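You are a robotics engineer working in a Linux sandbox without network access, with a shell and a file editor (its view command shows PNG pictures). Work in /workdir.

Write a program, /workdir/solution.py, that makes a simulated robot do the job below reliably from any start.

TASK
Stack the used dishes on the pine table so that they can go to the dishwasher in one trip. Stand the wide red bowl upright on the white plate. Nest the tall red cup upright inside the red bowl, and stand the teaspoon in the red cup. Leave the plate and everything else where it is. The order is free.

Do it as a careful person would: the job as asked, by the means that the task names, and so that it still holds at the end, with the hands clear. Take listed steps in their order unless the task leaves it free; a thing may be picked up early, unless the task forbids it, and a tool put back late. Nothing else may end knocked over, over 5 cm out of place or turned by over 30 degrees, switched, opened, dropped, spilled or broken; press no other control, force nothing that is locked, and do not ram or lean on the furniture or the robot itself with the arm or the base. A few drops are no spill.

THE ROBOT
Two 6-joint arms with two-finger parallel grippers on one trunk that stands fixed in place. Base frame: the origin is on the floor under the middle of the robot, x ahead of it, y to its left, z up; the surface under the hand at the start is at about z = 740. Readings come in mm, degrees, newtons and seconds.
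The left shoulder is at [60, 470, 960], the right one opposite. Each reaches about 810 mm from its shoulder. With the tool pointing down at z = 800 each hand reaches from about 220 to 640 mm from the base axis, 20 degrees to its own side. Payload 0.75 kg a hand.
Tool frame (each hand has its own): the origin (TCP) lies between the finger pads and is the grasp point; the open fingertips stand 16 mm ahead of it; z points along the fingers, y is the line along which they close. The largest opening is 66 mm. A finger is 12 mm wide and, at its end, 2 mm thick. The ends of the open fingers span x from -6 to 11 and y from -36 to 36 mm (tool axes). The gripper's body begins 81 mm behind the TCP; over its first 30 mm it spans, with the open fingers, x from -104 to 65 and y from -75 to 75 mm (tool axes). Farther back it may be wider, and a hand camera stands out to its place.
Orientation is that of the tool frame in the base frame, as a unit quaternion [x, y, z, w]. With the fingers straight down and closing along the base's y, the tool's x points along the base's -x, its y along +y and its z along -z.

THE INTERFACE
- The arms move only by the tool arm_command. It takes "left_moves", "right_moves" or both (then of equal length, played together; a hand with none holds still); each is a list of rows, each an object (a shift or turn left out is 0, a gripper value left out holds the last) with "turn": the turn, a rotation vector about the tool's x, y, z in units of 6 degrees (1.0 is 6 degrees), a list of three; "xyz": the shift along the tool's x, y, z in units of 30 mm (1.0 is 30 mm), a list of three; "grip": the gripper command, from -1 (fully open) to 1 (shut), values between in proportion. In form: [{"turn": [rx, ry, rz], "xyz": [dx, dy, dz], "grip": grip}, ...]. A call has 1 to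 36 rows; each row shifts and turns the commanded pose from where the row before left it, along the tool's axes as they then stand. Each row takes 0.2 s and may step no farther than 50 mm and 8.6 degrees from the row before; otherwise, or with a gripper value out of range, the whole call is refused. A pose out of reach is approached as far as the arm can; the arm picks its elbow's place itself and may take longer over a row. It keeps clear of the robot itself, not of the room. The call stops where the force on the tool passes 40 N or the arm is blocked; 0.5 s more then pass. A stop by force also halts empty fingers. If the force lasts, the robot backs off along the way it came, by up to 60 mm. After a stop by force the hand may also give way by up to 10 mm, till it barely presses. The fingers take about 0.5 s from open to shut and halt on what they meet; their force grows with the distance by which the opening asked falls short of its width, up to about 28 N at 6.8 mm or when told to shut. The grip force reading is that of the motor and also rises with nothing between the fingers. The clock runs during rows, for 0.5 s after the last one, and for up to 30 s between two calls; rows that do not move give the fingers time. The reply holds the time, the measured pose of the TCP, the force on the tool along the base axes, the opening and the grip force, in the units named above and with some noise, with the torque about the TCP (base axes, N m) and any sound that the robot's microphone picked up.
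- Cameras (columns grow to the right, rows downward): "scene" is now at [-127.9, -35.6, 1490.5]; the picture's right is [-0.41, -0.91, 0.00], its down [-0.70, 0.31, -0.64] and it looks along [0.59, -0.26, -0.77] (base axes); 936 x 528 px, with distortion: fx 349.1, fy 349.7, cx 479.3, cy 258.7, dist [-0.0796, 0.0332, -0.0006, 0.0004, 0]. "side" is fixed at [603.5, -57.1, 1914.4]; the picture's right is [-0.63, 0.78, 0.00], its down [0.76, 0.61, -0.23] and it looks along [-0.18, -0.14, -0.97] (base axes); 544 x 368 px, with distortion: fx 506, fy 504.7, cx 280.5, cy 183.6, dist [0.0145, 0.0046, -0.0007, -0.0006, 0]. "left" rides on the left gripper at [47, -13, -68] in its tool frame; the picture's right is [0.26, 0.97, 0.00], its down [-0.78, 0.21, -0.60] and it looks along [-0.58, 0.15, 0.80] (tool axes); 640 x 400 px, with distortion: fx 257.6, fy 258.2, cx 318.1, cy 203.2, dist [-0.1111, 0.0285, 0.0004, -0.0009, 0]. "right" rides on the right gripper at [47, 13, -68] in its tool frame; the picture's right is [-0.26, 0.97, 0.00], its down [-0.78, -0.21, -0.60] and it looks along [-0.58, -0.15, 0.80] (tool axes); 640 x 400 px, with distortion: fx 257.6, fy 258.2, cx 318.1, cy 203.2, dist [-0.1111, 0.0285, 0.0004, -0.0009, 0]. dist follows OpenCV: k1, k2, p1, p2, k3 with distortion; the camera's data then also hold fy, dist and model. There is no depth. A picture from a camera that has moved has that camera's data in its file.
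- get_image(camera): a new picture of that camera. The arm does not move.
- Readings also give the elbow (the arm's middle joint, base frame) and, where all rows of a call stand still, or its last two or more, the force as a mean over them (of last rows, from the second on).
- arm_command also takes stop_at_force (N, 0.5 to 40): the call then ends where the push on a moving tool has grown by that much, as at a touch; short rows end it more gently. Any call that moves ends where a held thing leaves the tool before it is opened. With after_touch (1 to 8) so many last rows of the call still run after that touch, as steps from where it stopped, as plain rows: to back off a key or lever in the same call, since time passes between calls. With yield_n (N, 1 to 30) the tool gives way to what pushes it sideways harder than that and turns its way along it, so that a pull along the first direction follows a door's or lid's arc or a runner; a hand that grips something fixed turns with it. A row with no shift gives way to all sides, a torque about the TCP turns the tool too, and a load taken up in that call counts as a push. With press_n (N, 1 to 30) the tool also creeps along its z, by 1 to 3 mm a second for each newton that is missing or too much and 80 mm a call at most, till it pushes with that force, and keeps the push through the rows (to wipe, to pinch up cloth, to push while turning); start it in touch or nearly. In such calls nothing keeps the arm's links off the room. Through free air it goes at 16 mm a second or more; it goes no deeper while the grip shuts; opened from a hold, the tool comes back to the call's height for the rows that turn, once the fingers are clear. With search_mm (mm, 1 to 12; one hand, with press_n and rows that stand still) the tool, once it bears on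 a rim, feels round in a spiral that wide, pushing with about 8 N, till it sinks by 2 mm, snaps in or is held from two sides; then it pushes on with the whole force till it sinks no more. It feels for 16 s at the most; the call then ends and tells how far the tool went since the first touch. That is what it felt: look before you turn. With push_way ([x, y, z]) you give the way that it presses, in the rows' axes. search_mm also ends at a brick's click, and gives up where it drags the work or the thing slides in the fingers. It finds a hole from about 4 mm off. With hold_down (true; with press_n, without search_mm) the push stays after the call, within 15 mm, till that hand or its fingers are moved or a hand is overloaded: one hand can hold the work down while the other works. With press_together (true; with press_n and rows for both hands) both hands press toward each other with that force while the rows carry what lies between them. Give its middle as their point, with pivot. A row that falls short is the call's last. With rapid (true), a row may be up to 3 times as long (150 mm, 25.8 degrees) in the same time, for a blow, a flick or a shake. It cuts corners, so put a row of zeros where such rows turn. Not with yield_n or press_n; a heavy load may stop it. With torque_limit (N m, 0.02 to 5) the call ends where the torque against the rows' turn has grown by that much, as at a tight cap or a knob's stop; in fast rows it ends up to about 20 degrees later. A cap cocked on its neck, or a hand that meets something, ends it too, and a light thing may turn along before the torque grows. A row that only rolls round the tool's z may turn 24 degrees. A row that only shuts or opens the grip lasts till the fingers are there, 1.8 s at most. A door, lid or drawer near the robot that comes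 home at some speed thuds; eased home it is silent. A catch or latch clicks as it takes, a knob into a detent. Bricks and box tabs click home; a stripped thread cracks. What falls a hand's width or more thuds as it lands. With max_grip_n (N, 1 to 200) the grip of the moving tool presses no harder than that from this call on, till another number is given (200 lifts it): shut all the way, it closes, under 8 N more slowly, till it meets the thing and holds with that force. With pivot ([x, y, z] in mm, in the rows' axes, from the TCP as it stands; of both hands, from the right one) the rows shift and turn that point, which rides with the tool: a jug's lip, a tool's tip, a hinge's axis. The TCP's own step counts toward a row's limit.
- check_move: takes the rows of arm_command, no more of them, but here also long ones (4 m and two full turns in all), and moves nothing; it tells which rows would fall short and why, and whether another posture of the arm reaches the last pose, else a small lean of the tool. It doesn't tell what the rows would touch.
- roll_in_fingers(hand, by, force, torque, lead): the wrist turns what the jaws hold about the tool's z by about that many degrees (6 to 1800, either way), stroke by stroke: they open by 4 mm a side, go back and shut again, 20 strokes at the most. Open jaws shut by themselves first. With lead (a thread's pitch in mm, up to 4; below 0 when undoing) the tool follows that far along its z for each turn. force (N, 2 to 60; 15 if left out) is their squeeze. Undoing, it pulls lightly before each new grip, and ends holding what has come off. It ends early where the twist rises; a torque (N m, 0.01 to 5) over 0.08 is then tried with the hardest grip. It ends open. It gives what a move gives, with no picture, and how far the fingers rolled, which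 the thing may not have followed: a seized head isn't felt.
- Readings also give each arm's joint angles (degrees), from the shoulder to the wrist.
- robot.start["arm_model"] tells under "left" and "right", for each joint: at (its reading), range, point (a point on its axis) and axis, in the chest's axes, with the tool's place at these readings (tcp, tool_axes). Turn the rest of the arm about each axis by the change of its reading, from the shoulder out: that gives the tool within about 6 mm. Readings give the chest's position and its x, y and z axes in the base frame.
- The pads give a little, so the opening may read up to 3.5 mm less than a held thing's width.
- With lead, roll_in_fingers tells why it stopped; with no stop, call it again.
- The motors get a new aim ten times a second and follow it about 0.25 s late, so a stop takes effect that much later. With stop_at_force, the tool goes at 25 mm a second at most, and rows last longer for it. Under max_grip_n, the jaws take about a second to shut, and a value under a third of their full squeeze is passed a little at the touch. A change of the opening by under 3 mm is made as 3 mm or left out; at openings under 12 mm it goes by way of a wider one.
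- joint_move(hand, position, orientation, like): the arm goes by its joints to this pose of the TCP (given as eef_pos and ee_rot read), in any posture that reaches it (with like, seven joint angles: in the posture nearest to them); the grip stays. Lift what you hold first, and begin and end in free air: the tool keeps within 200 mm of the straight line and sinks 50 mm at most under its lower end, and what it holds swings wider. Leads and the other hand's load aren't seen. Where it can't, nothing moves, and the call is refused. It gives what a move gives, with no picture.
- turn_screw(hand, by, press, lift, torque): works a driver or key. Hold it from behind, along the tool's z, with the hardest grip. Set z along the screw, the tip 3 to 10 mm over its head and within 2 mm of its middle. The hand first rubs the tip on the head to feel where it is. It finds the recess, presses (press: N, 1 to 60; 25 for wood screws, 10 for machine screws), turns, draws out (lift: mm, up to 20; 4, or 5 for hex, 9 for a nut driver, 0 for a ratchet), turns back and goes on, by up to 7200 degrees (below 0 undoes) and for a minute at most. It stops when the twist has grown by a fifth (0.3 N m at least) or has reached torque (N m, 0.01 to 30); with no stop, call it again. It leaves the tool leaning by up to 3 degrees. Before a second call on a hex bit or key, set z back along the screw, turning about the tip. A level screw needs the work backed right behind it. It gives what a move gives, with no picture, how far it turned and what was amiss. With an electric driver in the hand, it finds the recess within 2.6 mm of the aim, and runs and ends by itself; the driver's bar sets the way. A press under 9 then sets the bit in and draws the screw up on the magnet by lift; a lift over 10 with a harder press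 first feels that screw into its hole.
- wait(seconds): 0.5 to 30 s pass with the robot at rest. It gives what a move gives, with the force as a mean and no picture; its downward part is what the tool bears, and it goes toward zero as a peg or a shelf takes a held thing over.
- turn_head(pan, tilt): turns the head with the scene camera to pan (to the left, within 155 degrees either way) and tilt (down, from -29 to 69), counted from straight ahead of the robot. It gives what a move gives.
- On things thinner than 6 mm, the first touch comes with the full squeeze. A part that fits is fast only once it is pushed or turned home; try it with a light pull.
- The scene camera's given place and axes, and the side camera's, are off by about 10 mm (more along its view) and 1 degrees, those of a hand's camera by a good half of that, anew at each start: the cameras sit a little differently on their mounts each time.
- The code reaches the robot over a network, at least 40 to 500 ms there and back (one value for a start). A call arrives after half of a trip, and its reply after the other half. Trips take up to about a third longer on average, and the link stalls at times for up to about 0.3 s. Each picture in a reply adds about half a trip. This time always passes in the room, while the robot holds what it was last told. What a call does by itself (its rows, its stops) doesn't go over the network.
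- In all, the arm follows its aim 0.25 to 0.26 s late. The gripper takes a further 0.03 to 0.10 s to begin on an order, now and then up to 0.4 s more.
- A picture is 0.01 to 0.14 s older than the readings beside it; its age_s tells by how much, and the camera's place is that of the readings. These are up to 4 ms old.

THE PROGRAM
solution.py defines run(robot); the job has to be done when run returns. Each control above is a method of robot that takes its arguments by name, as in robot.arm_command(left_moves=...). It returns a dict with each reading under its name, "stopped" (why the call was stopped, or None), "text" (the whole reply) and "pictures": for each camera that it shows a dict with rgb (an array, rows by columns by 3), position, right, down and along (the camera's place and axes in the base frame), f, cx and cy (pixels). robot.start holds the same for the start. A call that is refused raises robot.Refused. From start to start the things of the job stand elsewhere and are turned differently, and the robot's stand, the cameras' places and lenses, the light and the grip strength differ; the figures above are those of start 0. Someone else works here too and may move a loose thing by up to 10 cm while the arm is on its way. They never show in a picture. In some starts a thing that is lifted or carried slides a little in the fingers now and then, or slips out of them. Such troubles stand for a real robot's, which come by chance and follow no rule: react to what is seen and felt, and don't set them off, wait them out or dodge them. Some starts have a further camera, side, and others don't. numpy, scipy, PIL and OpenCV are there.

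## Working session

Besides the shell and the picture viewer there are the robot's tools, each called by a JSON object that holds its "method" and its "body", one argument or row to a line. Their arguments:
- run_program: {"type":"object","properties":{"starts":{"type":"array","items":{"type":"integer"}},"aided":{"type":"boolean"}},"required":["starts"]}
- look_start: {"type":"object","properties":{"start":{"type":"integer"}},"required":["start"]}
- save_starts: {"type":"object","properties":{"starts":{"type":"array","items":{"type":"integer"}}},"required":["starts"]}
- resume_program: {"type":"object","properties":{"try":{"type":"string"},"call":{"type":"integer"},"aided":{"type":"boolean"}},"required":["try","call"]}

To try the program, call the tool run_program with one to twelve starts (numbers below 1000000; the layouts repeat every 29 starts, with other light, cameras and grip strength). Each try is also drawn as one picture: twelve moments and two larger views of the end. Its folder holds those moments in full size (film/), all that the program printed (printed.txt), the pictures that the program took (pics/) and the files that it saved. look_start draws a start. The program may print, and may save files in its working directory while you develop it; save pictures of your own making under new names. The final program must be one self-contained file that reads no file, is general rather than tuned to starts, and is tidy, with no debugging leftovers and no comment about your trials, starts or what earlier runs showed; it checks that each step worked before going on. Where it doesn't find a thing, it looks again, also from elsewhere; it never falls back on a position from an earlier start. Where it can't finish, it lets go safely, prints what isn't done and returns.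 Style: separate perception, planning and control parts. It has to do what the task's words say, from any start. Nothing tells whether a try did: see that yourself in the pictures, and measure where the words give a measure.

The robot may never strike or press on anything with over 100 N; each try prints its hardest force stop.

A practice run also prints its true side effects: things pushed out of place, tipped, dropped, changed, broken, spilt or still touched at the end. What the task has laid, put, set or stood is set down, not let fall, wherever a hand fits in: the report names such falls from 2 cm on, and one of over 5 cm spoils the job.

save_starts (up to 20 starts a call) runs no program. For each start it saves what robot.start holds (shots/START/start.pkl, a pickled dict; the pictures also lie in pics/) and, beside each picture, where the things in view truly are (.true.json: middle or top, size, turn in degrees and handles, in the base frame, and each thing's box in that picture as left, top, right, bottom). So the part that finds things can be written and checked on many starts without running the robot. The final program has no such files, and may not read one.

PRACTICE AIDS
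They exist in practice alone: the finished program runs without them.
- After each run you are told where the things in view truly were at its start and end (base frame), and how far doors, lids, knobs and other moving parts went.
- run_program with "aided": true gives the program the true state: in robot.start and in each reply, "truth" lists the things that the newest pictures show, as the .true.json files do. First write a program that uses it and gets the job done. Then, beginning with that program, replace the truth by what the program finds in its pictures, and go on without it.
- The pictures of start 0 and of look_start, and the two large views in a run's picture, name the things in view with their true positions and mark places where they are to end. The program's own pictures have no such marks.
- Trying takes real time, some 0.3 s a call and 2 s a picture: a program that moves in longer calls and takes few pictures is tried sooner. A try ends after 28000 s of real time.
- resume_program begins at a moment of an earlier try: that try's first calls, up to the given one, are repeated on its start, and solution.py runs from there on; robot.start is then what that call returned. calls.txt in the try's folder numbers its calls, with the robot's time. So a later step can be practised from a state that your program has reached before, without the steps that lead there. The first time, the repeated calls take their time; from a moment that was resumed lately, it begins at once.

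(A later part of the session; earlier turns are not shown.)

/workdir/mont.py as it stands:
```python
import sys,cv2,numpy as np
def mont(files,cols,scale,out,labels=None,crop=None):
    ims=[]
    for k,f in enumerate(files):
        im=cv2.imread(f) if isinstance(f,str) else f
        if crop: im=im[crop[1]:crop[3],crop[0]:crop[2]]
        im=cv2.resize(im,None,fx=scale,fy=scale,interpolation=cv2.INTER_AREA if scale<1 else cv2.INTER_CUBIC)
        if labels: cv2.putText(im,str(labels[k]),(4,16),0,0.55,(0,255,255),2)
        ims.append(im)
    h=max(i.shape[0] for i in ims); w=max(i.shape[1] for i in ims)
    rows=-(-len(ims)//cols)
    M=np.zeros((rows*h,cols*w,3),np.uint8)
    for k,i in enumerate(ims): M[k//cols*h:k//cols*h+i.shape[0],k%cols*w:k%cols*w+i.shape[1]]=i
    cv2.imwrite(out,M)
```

```bash
cd /workdir && ls -R runs/003_start0 | head -60; cut -c1-400 runs/003_start0/printed.txt | head -70; cat runs/003_start0/calls.txt | head
```

```text
runs/003_start0:
calls.txt
film
film.png
pics
printed.txt
solution.py

runs/003_start0/film:
00_0s.png
01_7s.png
02_7s.png
03_12s.png
04_12s.png
05_17s.png
06_17s.png
07_22s.png
08_22s.png
09_27s.png
10_27s.png
11_29s.png

runs/003_start0/pics:
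000_left.json
000_left.png
000_right.json
000_right.png
000_scene.json
000_scene.png
000_side.json
000_side.png
033_right.json
033_right.png
035_right.json
035_right.png
038_right.json
038_right.png
/workdir/runs/003_start0 ['.link', 'solution.py', 'printed.txt', 'pics'] 3.13.15 (main, Aug  5 2026, 12:25:43) [GCC 15.3.0] ['Refused', 'start']
['stopped', 'text', 't', 'left_eef_pos', 'left_ee_rot', 'left_contact_force', 'left_wrist_torque', 'left_grip_width', 'left_grip_force', 'left_joint angles', 'left_elbow', 'right_eef_pos', 'right_ee_rot', 'right_contact_force', 'right_wrist_torque', 'right_grip_width', 'right_grip_force', 'right_joint angles', 'right_elbow', 'chest position', 'chest axes', 'head pan, tilt', 'truth', 'pictures', 'a
[{'name': 'red bowl', 'centre': [544.0, -100.0, 785.0], 'size': [128.0, 125.0, 89.0], 'yaw': -105.0, 'tilt': 0, 'foot_top_z': [740.0, 829.0]}, {'name': 'side plate', 'centre': [333.0, -312.0, 750.0], 'size': [200.0, 197.0, 20.0], 'yaw': -75.0, 'tilt': 0, 'foot_top_z': [740.0, 760.0]}, {'name': 'red cup', 'centre': [590.0, -322.0, 813.0], 'size': [72.0, 71.0, 146.0], 'yaw': -136.0, 'tilt': 0, 'foot
start t 0.0 [421.0, -399.8, 1073.3] [   0.2 -179.7    0.2] F [-0.4, 0.3, 0.0] w 65.9 0.1 None ['scene', 'right', 'left', 'side']
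zero t 0.8 [421.1, -400.0, 1073.3] [   0.2 -179.7    0.4] F [0.8, -1.5, 1.6] w 65.9 0.0 None []
t: 0.8
left_eef_pos: [396.0, 470.5, 1069.4]
left_ee_rot: [0.001, 1.0, -0.001, -0.005]
left_contact_force: [3.6, 1.0, 4.0]
left_mean force: [3.9, 0.32, 3.47]
left_wrist_torque: [-0.04, 0.38, -0.02]
left_grip_width: 65.9
left_grip_force: 0.0
left_joint angles: [-0.1, -4.0, 0.0, 92.9, 0.1, 91.8, -0.2]
left_elbow: [97.9, 470.1, 1263.0]
right_eef_pos: [421.1, -400.0, 1073.3]
right_ee_rot: [-0.001, 1.0, -0.002, -0.003]
right_contact_force: [0.8, -1.5, 1.6]
right_mean force: [0.76, -0.37, 1.48]
right_wrist_torque: [0.04, 0.26, 0.01]
right_grip_width: 65.9
right_grip_force: 0.0
right_joint angles: [11.0, 2.0, 0.0, 85.1, -0.1, 93.4, 10.9]
right_elbow: [128.0, -456.8, 1257.8]
right joints allow a turn about the tool's z of: [160.0, -180.0]
chest position: [-0.0, -0.0, 959.9]
chest axes: [[1.0, 0.0, 0.0], [0.0, 1.0, 0.0], [0.0, 0.0, 1.0]]
head pan, tilt: [-24.2, 50.0]
['stopped', 'text', 't', 'left_eef_pos', 'left_ee_rot', 'left_contact_force', 'left_mean force', 'left_wrist_torque', 'left_grip_width', 'left_grip_force', 'left_joint angles', 'left_elbow', 'right_eef_pos', 'right_ee_rot', 'right_contact_force', 'right_mean force', 'right_wrist_torque', 'right_grip_width', 'right_grip_force', 'right_joint angles', 'right_elbow', "right joints allow a turn about t
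zero t 1.7 [421.1, -400.0, 1073.3] [   0.2 -179.7    0.4] F [0.7, 0.0, 1.8] w 65.9 0.2 None []
zero t 2.5 [421.1, -400.0, 1073.2] [   0.2 -179.7    0.4] F [1.0, -0.5, 1.1] w 65.9 0.1 None []
zero t 3.4 [421.1, -399.9, 1073.2] [   0.2 -179.7    0.4] F [1.5, -0.1, 0.7] w 65.9 0.0 None []
+120x t 4.9 [539.8, -399.5, 1075.4] [  -0.  -179.9    0.2] F [-23.3, -2.5, -11.6] w 65.9 0.0 None []
wait t 6.6 [540.2, -399.6, 1076.3] [  -0.  -179.9    0.2] F [-23.8, -2.6, -11.6] w 65.9 0.1 None []
zero t 7.4 [540.3, -399.6, 1076.3] [  -0.  -179.9    0.2] F [-21.0, -2.7, -9.8] w 65.9 0.0 None []
zero t 8.3 [540.4, -399.6, 1076.4] [  -0.  -179.9    0.2] F [-19.8, -2.1, -8.9] w 65.9 0.1 None []
zero t 9.1 [540.4, -399.6, 1076.4] [  -0.  -179.9    0.2] F [-18.3, -1.6, -9.2] w 65.9 0.0 None []
+2y t 10.0 [541.0, -399.3, 1075.5] [  -0.  -179.9    0.2] F [-24.5, -3.9, -12.5] w 65.9 0.1 None []
+2y t 10.9 [540.9, -397.2, 1075.8] [   0.2 -179.9    0.2] F [-24.5, -5.2, -12.2] w 65.9 0.0 None []
+2y t 11.7 [540.8, -394.5, 1075.6] [   0.2 -179.9    0.2] F [-18.0, -3.2, -8.2] w 65.9 0.0 None []
+2y t 12.6 [540.7, -392.8, 1075.3] [   0.2 -179.8    0.2] F [-22.9, -4.5, -9.6] w 65.9 0.1 None []
+2y t 13.5 [540.8, -391.2, 1075.3] [   0.2 -179.9    0.2] F [-25.0, -4.8, -12.7] w 65.9 0.1 None []
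+2y t 14.3 [540.7, -389.0, 1075.6] [   0.2 -179.9    0.2] F [-3.7, -1.6, 2.4] w 65.9 0.0 None []
-2z t 15.2 [541.0, -388.4, 1075.2] [   0.2 -180.    -0. ] F [4.8, 0.1, 6.9] w 65.9 0.1 None []
-2z t 16.0 [541.6, -388.2, 1070.9] [   0.2 -179.8    0.2] F [7.6, 0.9, 7.9] w 65.9 0.1 None []
-2z t 16.9 [542.3, -388.1, 1067.1] [   0.2 -179.7    0.2] F [9.8, 1.7, 7.8] w 65.9 0.1 None []
-2z t 17.7 [542.4, -388.0, 1064.3] [   0.2 -179.4    0.2] F [10.1, 1.7, 8.2] w 65.9 0.1 None []
-2z t 18.6 [542.5, -387.8, 1061.3] [   0.2 -179.3    0.4] F [12.4, 1.7, 8.5] w 65.9 0.0 None []
-2z t 19.4 [543.1, -388.1, 1059.2] [   0.2 -179.2    0.4] F [12.5, 1.8, 7.9] w 65.9 0.0 None []
+2z t 20.3 [542.8, -388.1, 1059.1] [   0.2 -179.2    0.4] F [-16.4, -2.7, -9.3] w 65.9 0.1 None []
+2z t 21.1 [542.3, -388.1, 1059.9] [   0.2 -179.1    0.4] F [-17.6, -3.0, -11.7] w 65.9 0.0 None []
+2z t 22.0 [541.8, -387.9, 1062.3] [   0.2 -179.2    0.4] F [-17.1, -2.6, -10.8] w 65.9 0.1 None []
+2z t 22.8 [541.5, -388.0, 1065.7] [   0.2 -179.3    0.2] F [-18.5, -1.8, -11.0] w 65.9 0.0 None []
+2z t 23.8 [541.3, -388.1, 1069.7] [   0.2 -179.7    0.2] F [-21.4, -4.6, -11.7] w 65.9 0.1 None []
+2z t 24.6 [540.7, -388.4, 1073.2] [   0.2 -179.7    0.2] F [-22.6, -3.7, -12.8] w 65.9 0.0 None []
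{'stopped': None, 'text': 'right hand would fall short: row 1 (row 1: the arm is stretched; short by 271.0 mm and 0.0 degrees; no clear posture reaches the last pose from here)', 'right hand would fall short': 'row 1 (row 1: the arm is stretched; short by 271.0 mm and 0.0 degrees; no clear posture reaches the last pose from here)', 'truth': [{'name': 'red bowl', 'centre': [544.0, -100.0, 785.0], '
taken
['stopped', 'text', 'taken', 'truth', 'pictures']
shut t 26.2 [540.9, -388.5, 1073.3] [   0.2 -179.7    0.2] F [-1.1, -0.2, 2.5] w 0.0 21.8 None []
half t 27.4 [540.9, -388.6, 1073.3] [   0.2 -179.7    0.4] F [-16.3, -2.3, -8.2] w 33.0 0.0 None []
t: 29.1
left_eef_pos: [395.9, 470.4, 1069.3]
left_ee_rot: [0.001, 1.0, 0.0, -0.005]
left_contact_force: [0.6, -0.4, -0.1]
left_wrist_torque: [-0.04, 0.05, 0.01]
left_grip_width: 65.9
left_grip_force: 0.1
left_joint angles: [-0.1, -4.1, 0.0, 93.0, 0.0, 91.7, -0.2]
left_elbow: [97.9, 470.1, 1263.0]
right_eef_pos: [541.0, -388.6, 1073.4]
1 0.8 s arm_command
2 1.7 s arm_command
3 2.5 s arm_command
4 3.4 s arm_command
5 4.9 s arm_command
6 6.6 s wait
7 7.4 s arm_command
8 8.3 s arm_command
9 9.1 s arm_command
10 10.0 s arm_command
```

```bash
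mkdir -p /workdir/src && cd /workdir && cat > src/base0.py <<'E'
import numpy as np, cv2, pickle
from scipy.spatial.transform import Rotation as Rot
UP=np.array([0,0,1.])
def rot(axis,deg): return Rot.from_rotvec(np.asarray(axis,float)*np.radians(deg)).as_matrix()
def pose(R,p):
    T=np.eye(4); T[:3,:3]=R; T[:3,3]=p; return T
def unit(v): v=np.asarray(v,float); return v/np.linalg.norm(v)
X,Y,Z=np.eye(3)
R0=np.array([[0,0,1.],[0,1,0],[-1,0,0]])
class Kin:
    def __init__(s,m,chest):
        P=np.array(m['point']); A=np.array(m['axis']); at=np.array(m['at'])
        s.sh=P[1]+chest; up=P[3]-P[1]; s.l1=np.linalg.norm(up); s.l2=np.linalg.norm(P[5]-P[3]); s.l3=np.linalg.norm(np.array(m['tcp'])-P[5])
        s.sign=np.sign(A[0][2]); s.off=np.degrees(np.arcsin(up@np.cross(A[1],Z)/s.l1))-at[1]
        s.lo,s.hi=np.array(m['range'])[[0,1,3,4,5,6]].T
    def fk(s,q):
        R=rot(Z,s.sign*q[0]); e=s.sh+R@rot(Y,q[1]+s.off)@Z*s.l1
        R=R@rot(Y,q[1]+q[2]-90); w=e+R@X*s.l2
        R=R@rot(X,s.sign*q[3])@rot(Y,q[4])@rot(X,s.sign*q[5])
        return pose(R@R0,w+R@X*s.l3)
    def ik(s,T,flip=False):
        w=T[:3,3]-s.l3*T[:3,2]-s.sh; az=np.degrees(np.arctan2(w[1],w[0])); r=np.hypot(w[0],w[1]); d=np.hypot(r,w[2])
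        if d>s.l1+s.l2-1: return None
        a=np.degrees(np.arccos((s.l1**2+d*d-s.l2**2)/(2*s.l1*d))); b=np.degrees(np.arccos((s.l1**2+s.l2**2-d*d)/(2*s.l1*s.l2)))
        q2=90-np.degrees(np.arctan2(w[2],r))-a-s.off; q3=180-b+s.off
        M=(rot(Z,az)@rot(Y,q2+q3-90)).T@T[:3,:3]@R0.T
        q5=np.degrees(np.arccos(np.clip(M[0,0],-1,1))); q4=np.degrees(np.arctan2(M[1,0],-M[2,0])); q6=np.degrees(np.arctan2(M[0,1],M[0,2]))
        if flip: q4,q5,q6=(q4+360)%360-180,-q5,(q6+360)%360-180
        return np.array([s.sign*az,q2,q3,s.sign*q4,q5,s.sign*q6])
    def ok(s,q,m=3): return q is not None and np.all(q>s.lo+m) and np.all(q<s.hi-m)
class Arm:
    def __init__(s,robot,name):
        s.robot=robot; s.name=name; s.r=robot.start
        s.kin=Kin(robot.start['arm_model'][name],np.array(robot.start['chest position'])); s.cmd=s.T
    @property
    def T(s): return pose(Rot.from_quat(s.r[s.name+'_ee_rot']).as_matrix(),s.r[s.name+'_eef_pos'])
    @property
    def q(s): return np.array(s.r[s.name+'_joint angles'])[[0,1,3,4,5,6]]
    def play(s,Ts,**kw):
        for i in range(0,len(Ts),36):
            rows=[]
            for T in Ts[i:i+36]:
                D=np.linalg.inv(s.cmd)@T
                rows.append({'xyz':(D[:3,3]/30).tolist(),'turn':(Rot.from_matrix(D[:3,:3]).as_rotvec(degrees=True)/6).tolist()}); s.cmd=T
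            s.r=s.robot.arm_command(**{s.name+'_moves':rows},**kw)
            if s.r['stopped']:
                print('STOPPED',s.r['stopped']); s.cmd=s.T; break
        return s.r
    def line(s,T,step=30,**kw):
        A=s.cmd; rv=Rot.from_matrix(A[:3,:3].T@T[:3,:3]).as_rotvec()
        n=int(max(1,np.ceil(np.linalg.norm(T[:3,3]-A[:3,3])/step),np.ceil(np.degrees(np.linalg.norm(rv))/7)))
        return s.play([pose(A[:3,:3]@Rot.from_rotvec(rv*k/n).as_matrix(),A[:3,3]+(T[:3,3]-A[:3,3])*k/n) for k in range(1,n+1)],**kw)
    def joints(s,T):
        q0=s.kin.ik(s.cmd); q1=s.kin.ik(T)
        if not s.kin.ok(q1): print('unreachable',q1); return None
        for n in range(1,200):
            Ts=[s.kin.fk(q0+(q1-q0)*k/n) for k in range(n+1)]
            if all(np.linalg.norm(a[:3,3]-b[:3,3])<40 and Rot.from_matrix(a[:3,:3].T@b[:3,:3]).magnitude()<np.radians(8) for a,b in zip(Ts,Ts[1:])): break
        return s.play(Ts[1:])
    def grip(s,w,**kw):
        s.r=s.robot.arm_command(**{s.name+'_moves':[{'grip':1-2*w/66}]},**kw); return s.r
    def show(s,tag=''):
        D=np.linalg.inv(s.cmd)@s.T
        print(tag,'t',s.r['t'],'p',s.T[:3,3],'lag',np.round(s.T[:3,3]-s.cmd[:3,3],1),np.round(Rot.from_matrix(D[:3,:3]).as_rotvec(degrees=True),1),'q',s.q,'F',s.r[s.name+'_contact_force'],'w',s.r[s.name+'_grip_width'],s.r[s.name+'_grip_force'])
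def toolR(heading,tilt,roll=0):
    """tool x points to heading+180 when tilt=0; tilt>0 swings z toward the heading"""
    return rot(Z,heading)@rot(Y,-tilt)@np.diag([-1.,1,-1])@rot(Z,roll)
LOG=[]
def snap(robot,arm,cam,tag=''):
    r=robot.get_image(camera=cam); LOG.append(dict(tag=tag,cam=cam,pic=r['pictures'][cam],truth=r.get('truth'),T=arm.T,q=arm.q,arm=arm.name,w=arm.r[arm.name+'_grip_width'])); pickle.dump(LOG,open('log.pkl','wb')); return r['pictures'][cam]
E
cat > src/exp1.py <<'E'
def run(robot):
    np.set_printoptions(suppress=True,precision=1,linewidth=200)
    R=Arm(robot,'right'); L=Arm(robot,'left')
    for a in (R,L): print(a.kin.fk(a.q)-a.T, a.kin.ik(a.T)-a.q, a.kin.l1,a.kin.l2,a.kin.l3,a.kin.off)
    def look(a,target,heading,tilt,dist,tag,roll=0):
        Rm=toolR(heading,tilt,roll); s=1 if a.name=='right' else -1
        cam=np.array([47,13*s,-68.]); d=unit([-0.58*0.6,-0.15*s,0.85])
        T=pose(Rm,np.array(target)-Rm@(cam+d*dist))
        print(tag,T[:3,3],a.kin.ik(T))
        if a.joints(T): a.show(tag); snap(robot,a,a.name,tag)
    cup=[590,-322,850]; bowl=[544,-100,800]; plate=[333,-312,750]; spoon=[269,-46,747]
    look(R,cup,15,0,280,'cup')
    look(R,cup,15,0,180,'cup')
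    look(R,cup,15,40,230,'cup')
    look(R,cup,150,-25,200,'cuptop')
    look(R,bowl,150,-25,250,'bowltop')
    look(R,bowl,40,0,300,'bowl')
    look(R,bowl,40,10,200,'bowl')
    look(R,bowl,60,45,230,'bowl')
    look(R,plate,60,0,330,'plate')
    look(R,plate,140,-20,260,'plate')
    look(R,spoon,100,0,300,'spoon')
    look(R,spoon,100,0,170,'spoon')
    look(R,spoon,100,35,170,'spoon')
    snap(robot,R,'scene'); snap(robot,R,'side')
    look(R,spoon,100,0,300,'spoon')
    R.grip(0); snap(robot,R,'right','shut')
    R.grip(20); snap(robot,R,'right','20')
    R.grip(40); snap(robot,R,'right','40')
E
cat src/base0.py src/exp1.py > solution.py
```

```text
(no output)
```

{"method": "run_program", "body": {
  "starts": [0],
  "aided": true
}}

```text
start 0: the program ran to its end; ended at 41 s after 36 calls; force stops 0; side effects: none; picture: runs/004_start0/film.png
truly, at the start (base frame, mm): red bowl middle [544.0, -100.0, 785.0], turned -105.0 degrees; side plate middle [333.0, -312.0, 750.0], turned -75.0 degrees; red cup middle [590.0, -322.0, 813.0], turned -136.0 degrees; teaspoon middle [269.0, -46.0, 747.0], turned -169.0 degrees; sponge middle [655.0, 310.0, 756.0]
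truly, at the end (base frame, mm): red bowl middle [544.0, -100.0, 785.0], turned -105.0 degrees; side plate middle [333.0, -312.0, 750.0], turned -75.0 degrees; red cup middle [590.0, -322.0, 813.0], turned -136.0 degrees; teaspoon middle [269.0, -46.0, 747.0], turned -169.0 degrees; sponge middle [655.0, 310.0, 756.0]
  927.6] lag [ 2.4 -1.2 -6.2] [0.5 1.7 0.1] q [ 20.6   1.  124.6 -14.   16.8  18. ] F [13.4, 3.3, -4.2] w 65.9 0.0
cuptop [ 560.2 -327.   965.7] [  23.4   23.2   79.5  -22.3   63.7 -119. ]
cuptop t 9.8 p [ 558.6 -327.8  967.7] lag [-1.6 -0.8  2. ] [0.2 0.  0.7] q [  23.4   22.6   80.   -22.1   63.4 -118.5] F [-16.0, -7.6, -2.6] w 65.9 0.1
bowltop [ 508.2 -110.8  965. ] [  46.9   43.4   44.8  -24.4   86.1 -102.6]
bowltop t 11.8 p [ 507.9 -113.8  965.5] lag [-0.3 -3.   0.5] [-0.   0.  -0.3] q [  46.8   42.7   46.1  -24.4   85.6 -102.9] F [-18.1, -18.8, -4.5] w 65.9 0.0
bowl [ 471.3 -114.8 1006. ] [ 40.8  44.4  31.4   0.  104.1   0.8]
bowl t 15.7 p [ 472.2 -114.9 1006.9] lag [ 0.9 -0.1  0.9] [ 0.5  0.  -0.3] q [ 40.9  44.9  30.5  -0.6 104.7   0.5] F [-21.9, -18.9, -10.2] w 65.9 0.1
bowl [ 495.4 -115.7  908.1] [39.1 38.  62.5  0.2 69.5 -1. ]
bowl t 17.4 p [ 493.5 -117.7  888.1] lag [ -1.9  -2.  -20. ] [ 0.4  2.5 -0.1] q [39.2 40.3 62.  -0.3 70.2 -0.8] F [19.6, 17.5, -1.6] w 65.9 0.0
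bowl [ 459.1 -198.8  872.9] [  24.4   18.   117.2   77.6   24.9 -103.2]
bowl t 20.6 p [ 459.9 -200.1  860.6] lag [  0.8  -1.3 -12.3] [-1.   1.3  0.3] q [  24.    19.9  116.4   76.2   25.6 -102.6] F [12.6, 5.9, -7.6] w 65.9 0.0
plate [ 260.  -358.1  983.4] [ 29.2 -22.7 127.5   0.   75.2 -30.8]
plate t 23.7 p [ 262.  -357.3  981.2] lag [ 2.   0.8 -2.2] [-0.1 -0.3 -0. ] q [ 29.  -22.3 127.6   0.2  74.5 -31.1] F [11.4, 4.7, 0.6] w 65.9 0.0
plate [ 306.2 -327.2  926.4] [ 43.9  -9.3 129.7 -23.2  59.6 -84.2]
plate t 26.8 p [ 307.9 -327.   932.2] lag [1.7 0.2 5.8] [0.6 0.4 1. ] q [ 43.9 -10.  129.3 -23.6  60.1 -83.4] F [0.0, 0.0, 6.4] w 65.9 0.0
spoon [ 245.5 -116.3  953. ] [ 62.3  10.6  97.1   0.   72.3 -37.7]
spoon t 29.0 p [ 247.7 -120.2  954. ] lag [ 2.2 -3.9  1. ] [0.7 0.6 0. ] q [ 62.2  10.1  97.6  -1.   72.4 -37.6] F [-7.3, -13.3, -2.8] w 65.9 0.0
spoon [257.7 -64.8 834.3] [ 64.   28.9  93.3   0.   57.8 -36. ]
spoon t 30.7 p [259.3 -70.7 834.7] lag [ 1.6 -5.9  0.4] [0.2 1.  0.1] q [ 63.8  28.5  94.   -0.9  58.3 -35.6] F [-5.9, -12.2, 2.7] w 65.9 0.1
spoon [ 265.9 -111.2  809. ] [  47.5   20.9  124.3   68.3   29.3 -112.4]
spoon t 33.2 p [ 265.  -113.3  799.1] lag [-0.9 -2.1 -9.9] [-0.9  1.3 -0.2] q [  47.5   22.4  123.7   66.7   29.3 -111.6] F [8.6, 9.4, -9.9] w 65.9 0.0
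spoon [ 245.5 -116.3  953. ] [ 62.3  10.6  97.1   0.   72.3 -37.7]
spoon t 36.5 p [ 245.8 -119.   939. ] lag [  0.3  -2.7 -14. ] [-0.9  1.5  0.2] q [ 62.2  12.1  97.8  -0.3  71.9 -37.5] F [1.7, 1.4, -9.0] w 65.9 0.0
```

```bash
cd /workdir && head -22 runs/004_start0/printed.txt | cut -c1-200; ls runs/004_start0 runs/004_start0/pics; python3 -c "
from mont import *
import pickle
L=pickle.load(open('runs/004_start0/log.pkl','rb'))
ims=[l['pic']['rgb'][:,:,::-1].copy() for l in L if l['cam']=='right']
mont(ims[:9],3,1,'v/a.png',list(range(9)))
mont(ims[9:],3,1,'v/b.png',list(range(9,18)))
"
```

```text
[[ 0.   0.  -0.   0.1]
 [ 0.   0.   0.  -0. ]
 [ 0.   0.   0.  -0.2]
 [ 0.   0.   0.   0. ]] [ 0.  -0.1  0.1 -0.  -0.1  0. ] 305.86595103083965 299.9961499752955 199.70681009920517 11.22726568687397
[[ 0.  -0.  -0.  -0. ]
 [-0.   0.   0.  -0.3]
 [ 0.   0.   0.  -0.1]
 [ 0.   0.   0.   0. ]] [-0.1 -0.1  0.1  0.  -0.1 -0.1] 305.9070937392593 299.95649684579257 199.81333789314468 11.232419293654129
cup [ 525.9 -305.9 1037.7] [19.4 28.9 52.7  0.  98.4  4.4]
cup t 1.5 p [ 525.  -306.6 1039.6] lag [-0.9 -0.7  1.9] [ 0.2 -0.3  0.5] q [19.5 28.4 53.2 -0.2 98.2  4.9] F [-21.1, -7.9, -8.8] w 65.9 0.0
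cup [ 566.2 -311.8  946.4] [17.4 37.7 55.   0.  87.2  2.4]
cup t 3.0 p [ 566.9 -309.3  954.7] lag [0.7 2.5 8.3] [ 0.2 -0.4  0.1] q [17.7 37.7 53.6 -0.2 88.4  2.7] F [2.2, 1.1, 5.5] w 65.9 0.1
cup [ 466.7 -330.1  933.8] [ 20.7  -0.4 125.7 -14.   15.2  17.9]
cup t 5.1 p [ 469.1 -331.3  927.6] lag [ 2.4 -1.2 -6.2] [0.5 1.7 0.1] q [ 20.6   1.  124.6 -14.   16.8  18. ] F [13.4, 3.3, -4.2] w 65.9 0.0
cuptop [ 560.2 -327.   965.7] [  23.4   23.2   79.5  -22.3   63.7 -119. ]
cuptop t 9.8 p [ 558.6 -327.8  967.7] lag [-1.6 -0.8  2. ] [0.2 0.  0.7] q [  23.4   22.6   80.   -22.1   63.4 -118.5] F [-16.0, -7.6, -2.6] w 65.9 0.1
bowltop [ 508.2 -110.8  965. ] [  46.9   43.4   44.8  -24.4   86.1 -102.6]
bowltop t 11.8 p [ 507.9 -113.8  965.5] lag [-0.3 -3.   0.5] [-0.   0.  -0.3] q [  46.8   42.7   46.1  -24.4   85.6 -102.9] F [-18.1, -18.8, -4.5] w 65.9 0.0
bowl [ 471.3 -114.8 1006. ] [ 40.8  44.4  31.4   0.  104.1   0.8]
bowl t 15.7 p [ 472.2 -114.9 1006.9] lag [ 0.9 -0.1  0.9] [ 0.5  0.  -0.3] q [ 40.9  44.9  30.5  -0.6 104.7   0.5] F [-21.9, -18.9, -10.2] w 65.9 0.1
bowl [ 495.4 -115.7  908.1] [39.1 38.  62.5  0.2 69.5 -1. ]
bowl t 17.4 p [ 493.5 -117.7  888.1] lag [ -1.9  -2.  -20. ] [ 0.4  2.5 -0.1] q [39.2 40.3 62.  -0.3 70.2 -0.8] F [19.6, 17.5, -1.6] w 65.9 0.0
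runs/004_start0:
calls.txt
film
film.png
log.pkl
pics
printed.txt
solution.py

runs/004_start0/pics:
000_left.json
000_left.png
000_right.json
000_right.png
000_scene.json
000_scene.png
000_side.json
000_side.png
002_right.json
002_right.png
004_right.json
004_right.png
007_right.json
007_right.png
009_right.json
009_right.png
012_right.json
012_right.png
014_right.json
014_right.png
017_right.json
017_right.png
019_right.json
019_right.png
022_right.json
022_right.png
024_right.json
024_right.png
027_right.json
027_right.png
029_right.json
029_right.png
031_right.json
031_right.png
032_scene.json
032_scene.png
033_side.json
033_side.png
035_right.json
035_right.png
037_right.json
037_right.png
040_right.json
040_right.png
042_right.json
042_right.png
```

View /workdir/v/a.png

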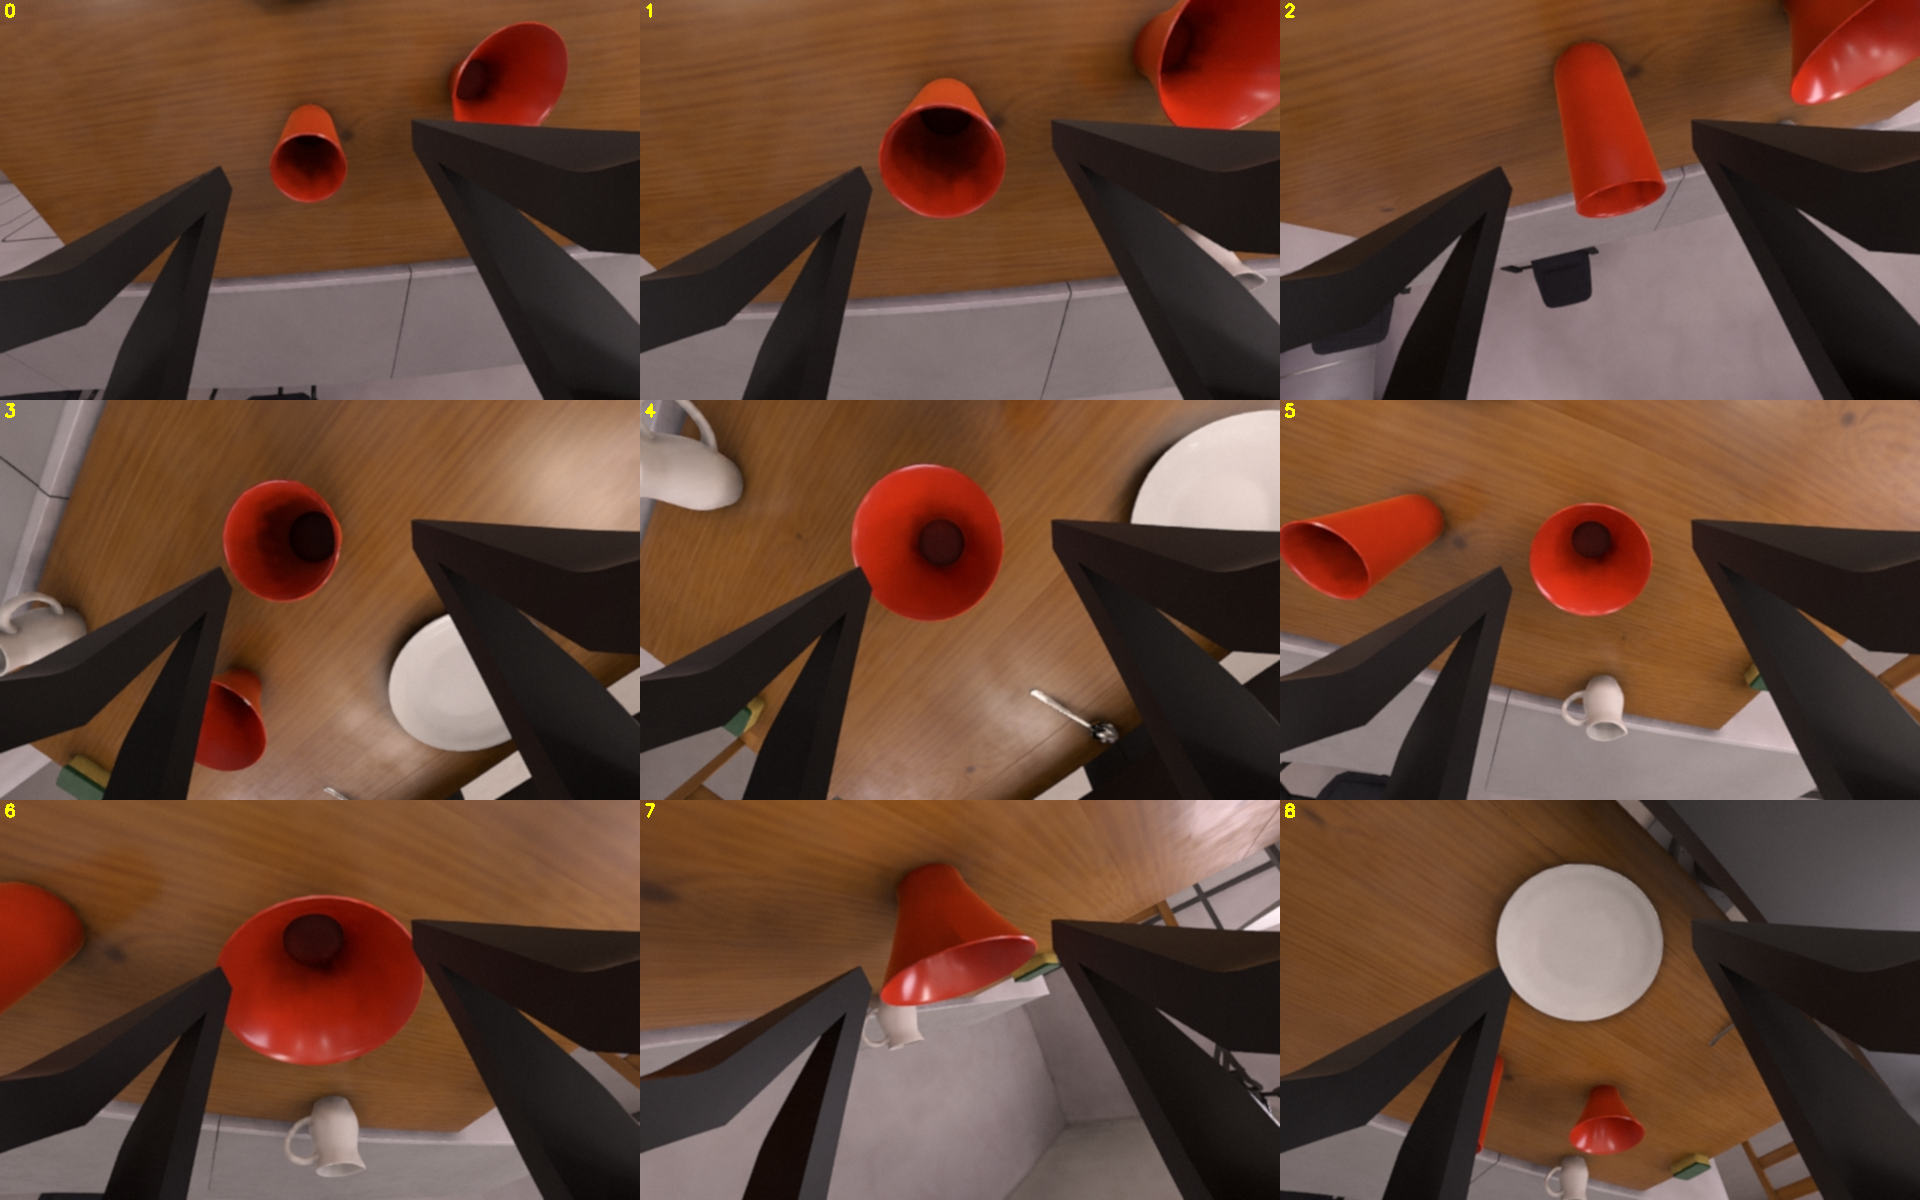

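View /workdir/v/b.png

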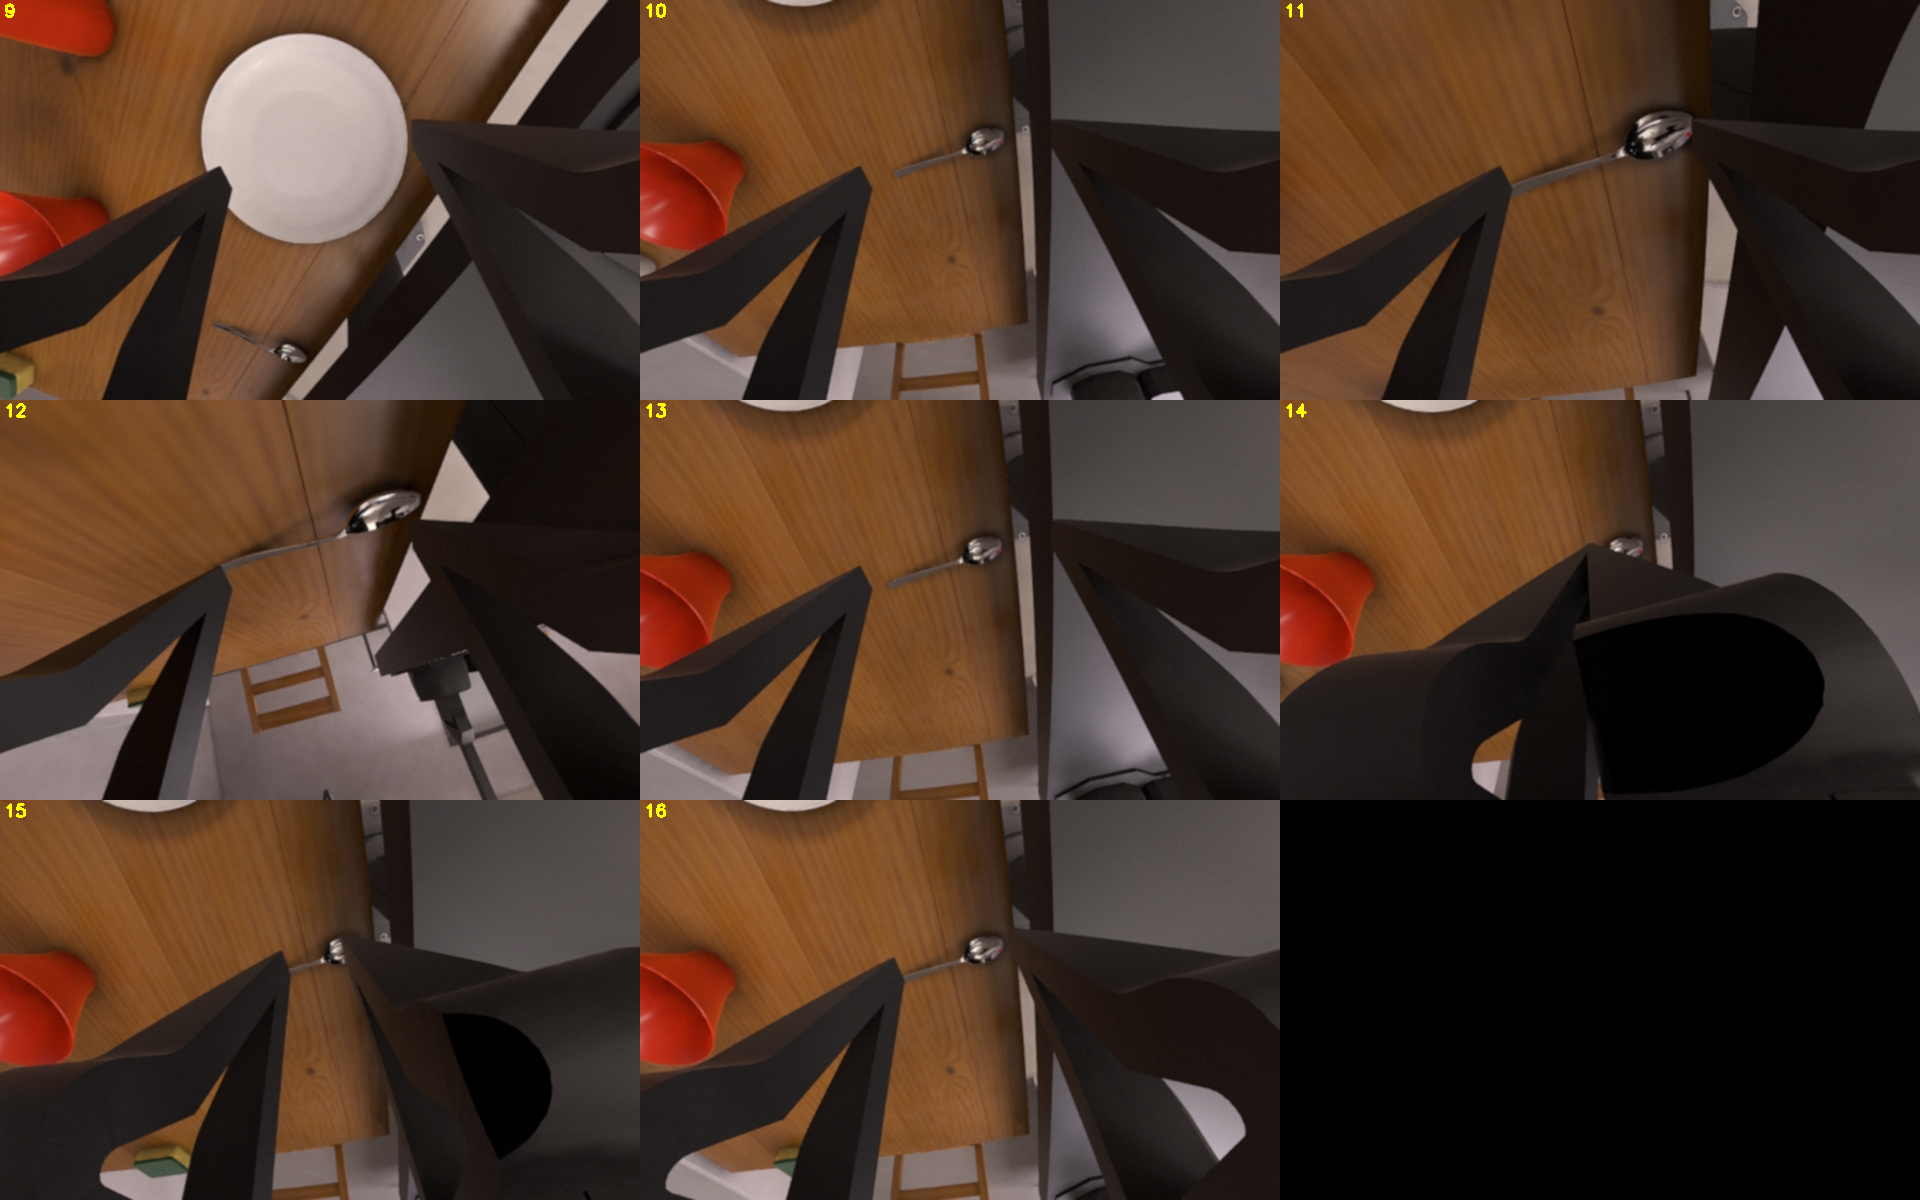

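```bash
cd /workdir
cat > src/vis0.py <<'E'
import numpy as np, cv2
from scipy.spatial.transform import Rotation as Rot
class View:
    def __init__(s,pic):
        s.rgb=np.asarray(pic['rgb']); s.img=s.rgb.astype(np.float32)
        s.R=Rot.from_matrix(np.array([pic['right'],pic['down'],pic['along']]).T).as_matrix(); s.pos=np.array(pic['position'],float)
        s.R0,s.pos0=s.R.copy(),s.pos.copy()
        s.f=np.array([pic['f'],pic.get('fy',pic['f'])]); s.c=np.array([pic['cx'],pic['cy']]); s.dist=np.array(pic.get('dist',np.zeros(5)),float)
    def project(s,P,R=None,pos=None):
        C=(P-(s.pos if pos is None else pos))@(s.R if R is None else R)
        z=np.maximum(C[...,2],1e-3); x=C[...,0]/z; y=C[...,1]/z; r2=x*x+y*y; k1,k2,p1,p2,k3=s.dist
        g=1+r2*(k1+r2*(k2+r2*k3))
        return np.stack([x*g+2*p1*x*y+p2*(r2+2*x*x),y*g+p1*(r2+2*y*y)+2*p2*x*y],-1)*s.f+s.c
    def rays(s,uv):
        K=np.array([[s.f[0],0,s.c[0]],[0,s.f[1],s.c[1]],[0,0,1]])
        n=cv2.undistortPointsIter(np.asarray(uv,np.float64).reshape(-1,1,2),K,s.dist,None,None,(3,30,1e-6)).reshape(-1,2)
        return np.c_[n,np.ones(len(n))]@s.R.T
    def sample(s,img,uv):
        return cv2.remap(img,uv[...,0].astype(np.float32),uv[...,1].astype(np.float32),cv2.INTER_LINEAR,borderMode=cv2.BORDER_REPLICATE)
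E
cat > t1.py <<'E'
import sys,pickle; sys.path.insert(0,'src')
from vis0 import *
from mont import *
L=pickle.load(open('runs/004_start0/log.pkl','rb'))
L=[l for l in L if l['cam']=='right']
def crop(i,x0,y0,w,h,s): return cv2.resize(L[i]['pic']['rgb'][y0:y0+h,x0:x0+w,::-1],None,fx=s,fy=s,interpolation=cv2.INTER_CUBIC)
mont([crop(2,230,20,200,210,3),crop(7,215,30,200,210,3),crop(1,200,40,200,210,3),crop(12,200,70,240,120,2.5),crop(11,200,80,240,120,2.5),crop(10,230,100,150,100,4)],3,1,'v/a.png')
for i,p in [(2,(310,100)),(2,(310,48)),(2,(250,100)),(0,(312,115)),(0,(310,150)),(0,(230,100)),(7,(300,70)),(7,(300,120)),(3,(590,70)),(8,(300,140))]:
    print(i,p,L[i]['pic']['rgb'][p[1]-1:p[1]+2,p[0]-1:p[0]+2].mean((0,1)).round())
print(L[2]['pic']['rgb'][120,272:292]); print(L[2]['pic']['rgb'][32:50,305])
E
python3 t1.py
```

```text
2 (310, 100) [163.  36.  11.]
2 (310, 48) [142.  33.  10.]
2 (250, 100) [106.  64.  35.]
0 (312, 115) [176.  57.  21.]
0 (310, 150) [26.  2.  1.]
0 (230, 100) [122.  76.  45.]
7 (300, 70) [102.  23.   5.]
7 (300, 120) [108.  23.   4.]
3 (590, 70) [198. 163. 142.]
8 (300, 140) [176. 161. 157.]
[[ 93  56  33]
 [ 94  56  33]
 [ 92  56  32]
 [ 92  56  33]
 [ 92  56  33]
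 [ 91  54  32]
 [ 93  54  31]
 [100  54  30]
 [115  54  28]
 [134  54  25]
 [144  48  18]
 [145  42  11]
 [145  39   8]
 [146  38   9]
 [145  35   7]
 [145  34   8]
 [146  34   8]
 [145  32   7]
 [145  31   7]
 [146  33   9]]
[[111  59  24]
 [108  58  24]
 [105  55  22]
 [103  54  22]
 [100  53  21]
 [ 95  50  21]
 [ 93  50  22]
 [ 89  47  20]
 [ 88  44  18]
 [ 94  40  16]
 [104  36  13]
 [111  31   9]
 [119  29   8]
 [127  29   8]
 [131  30   8]
 [135  30   9]
 [139  31  10]
 [143  33  10]]
```

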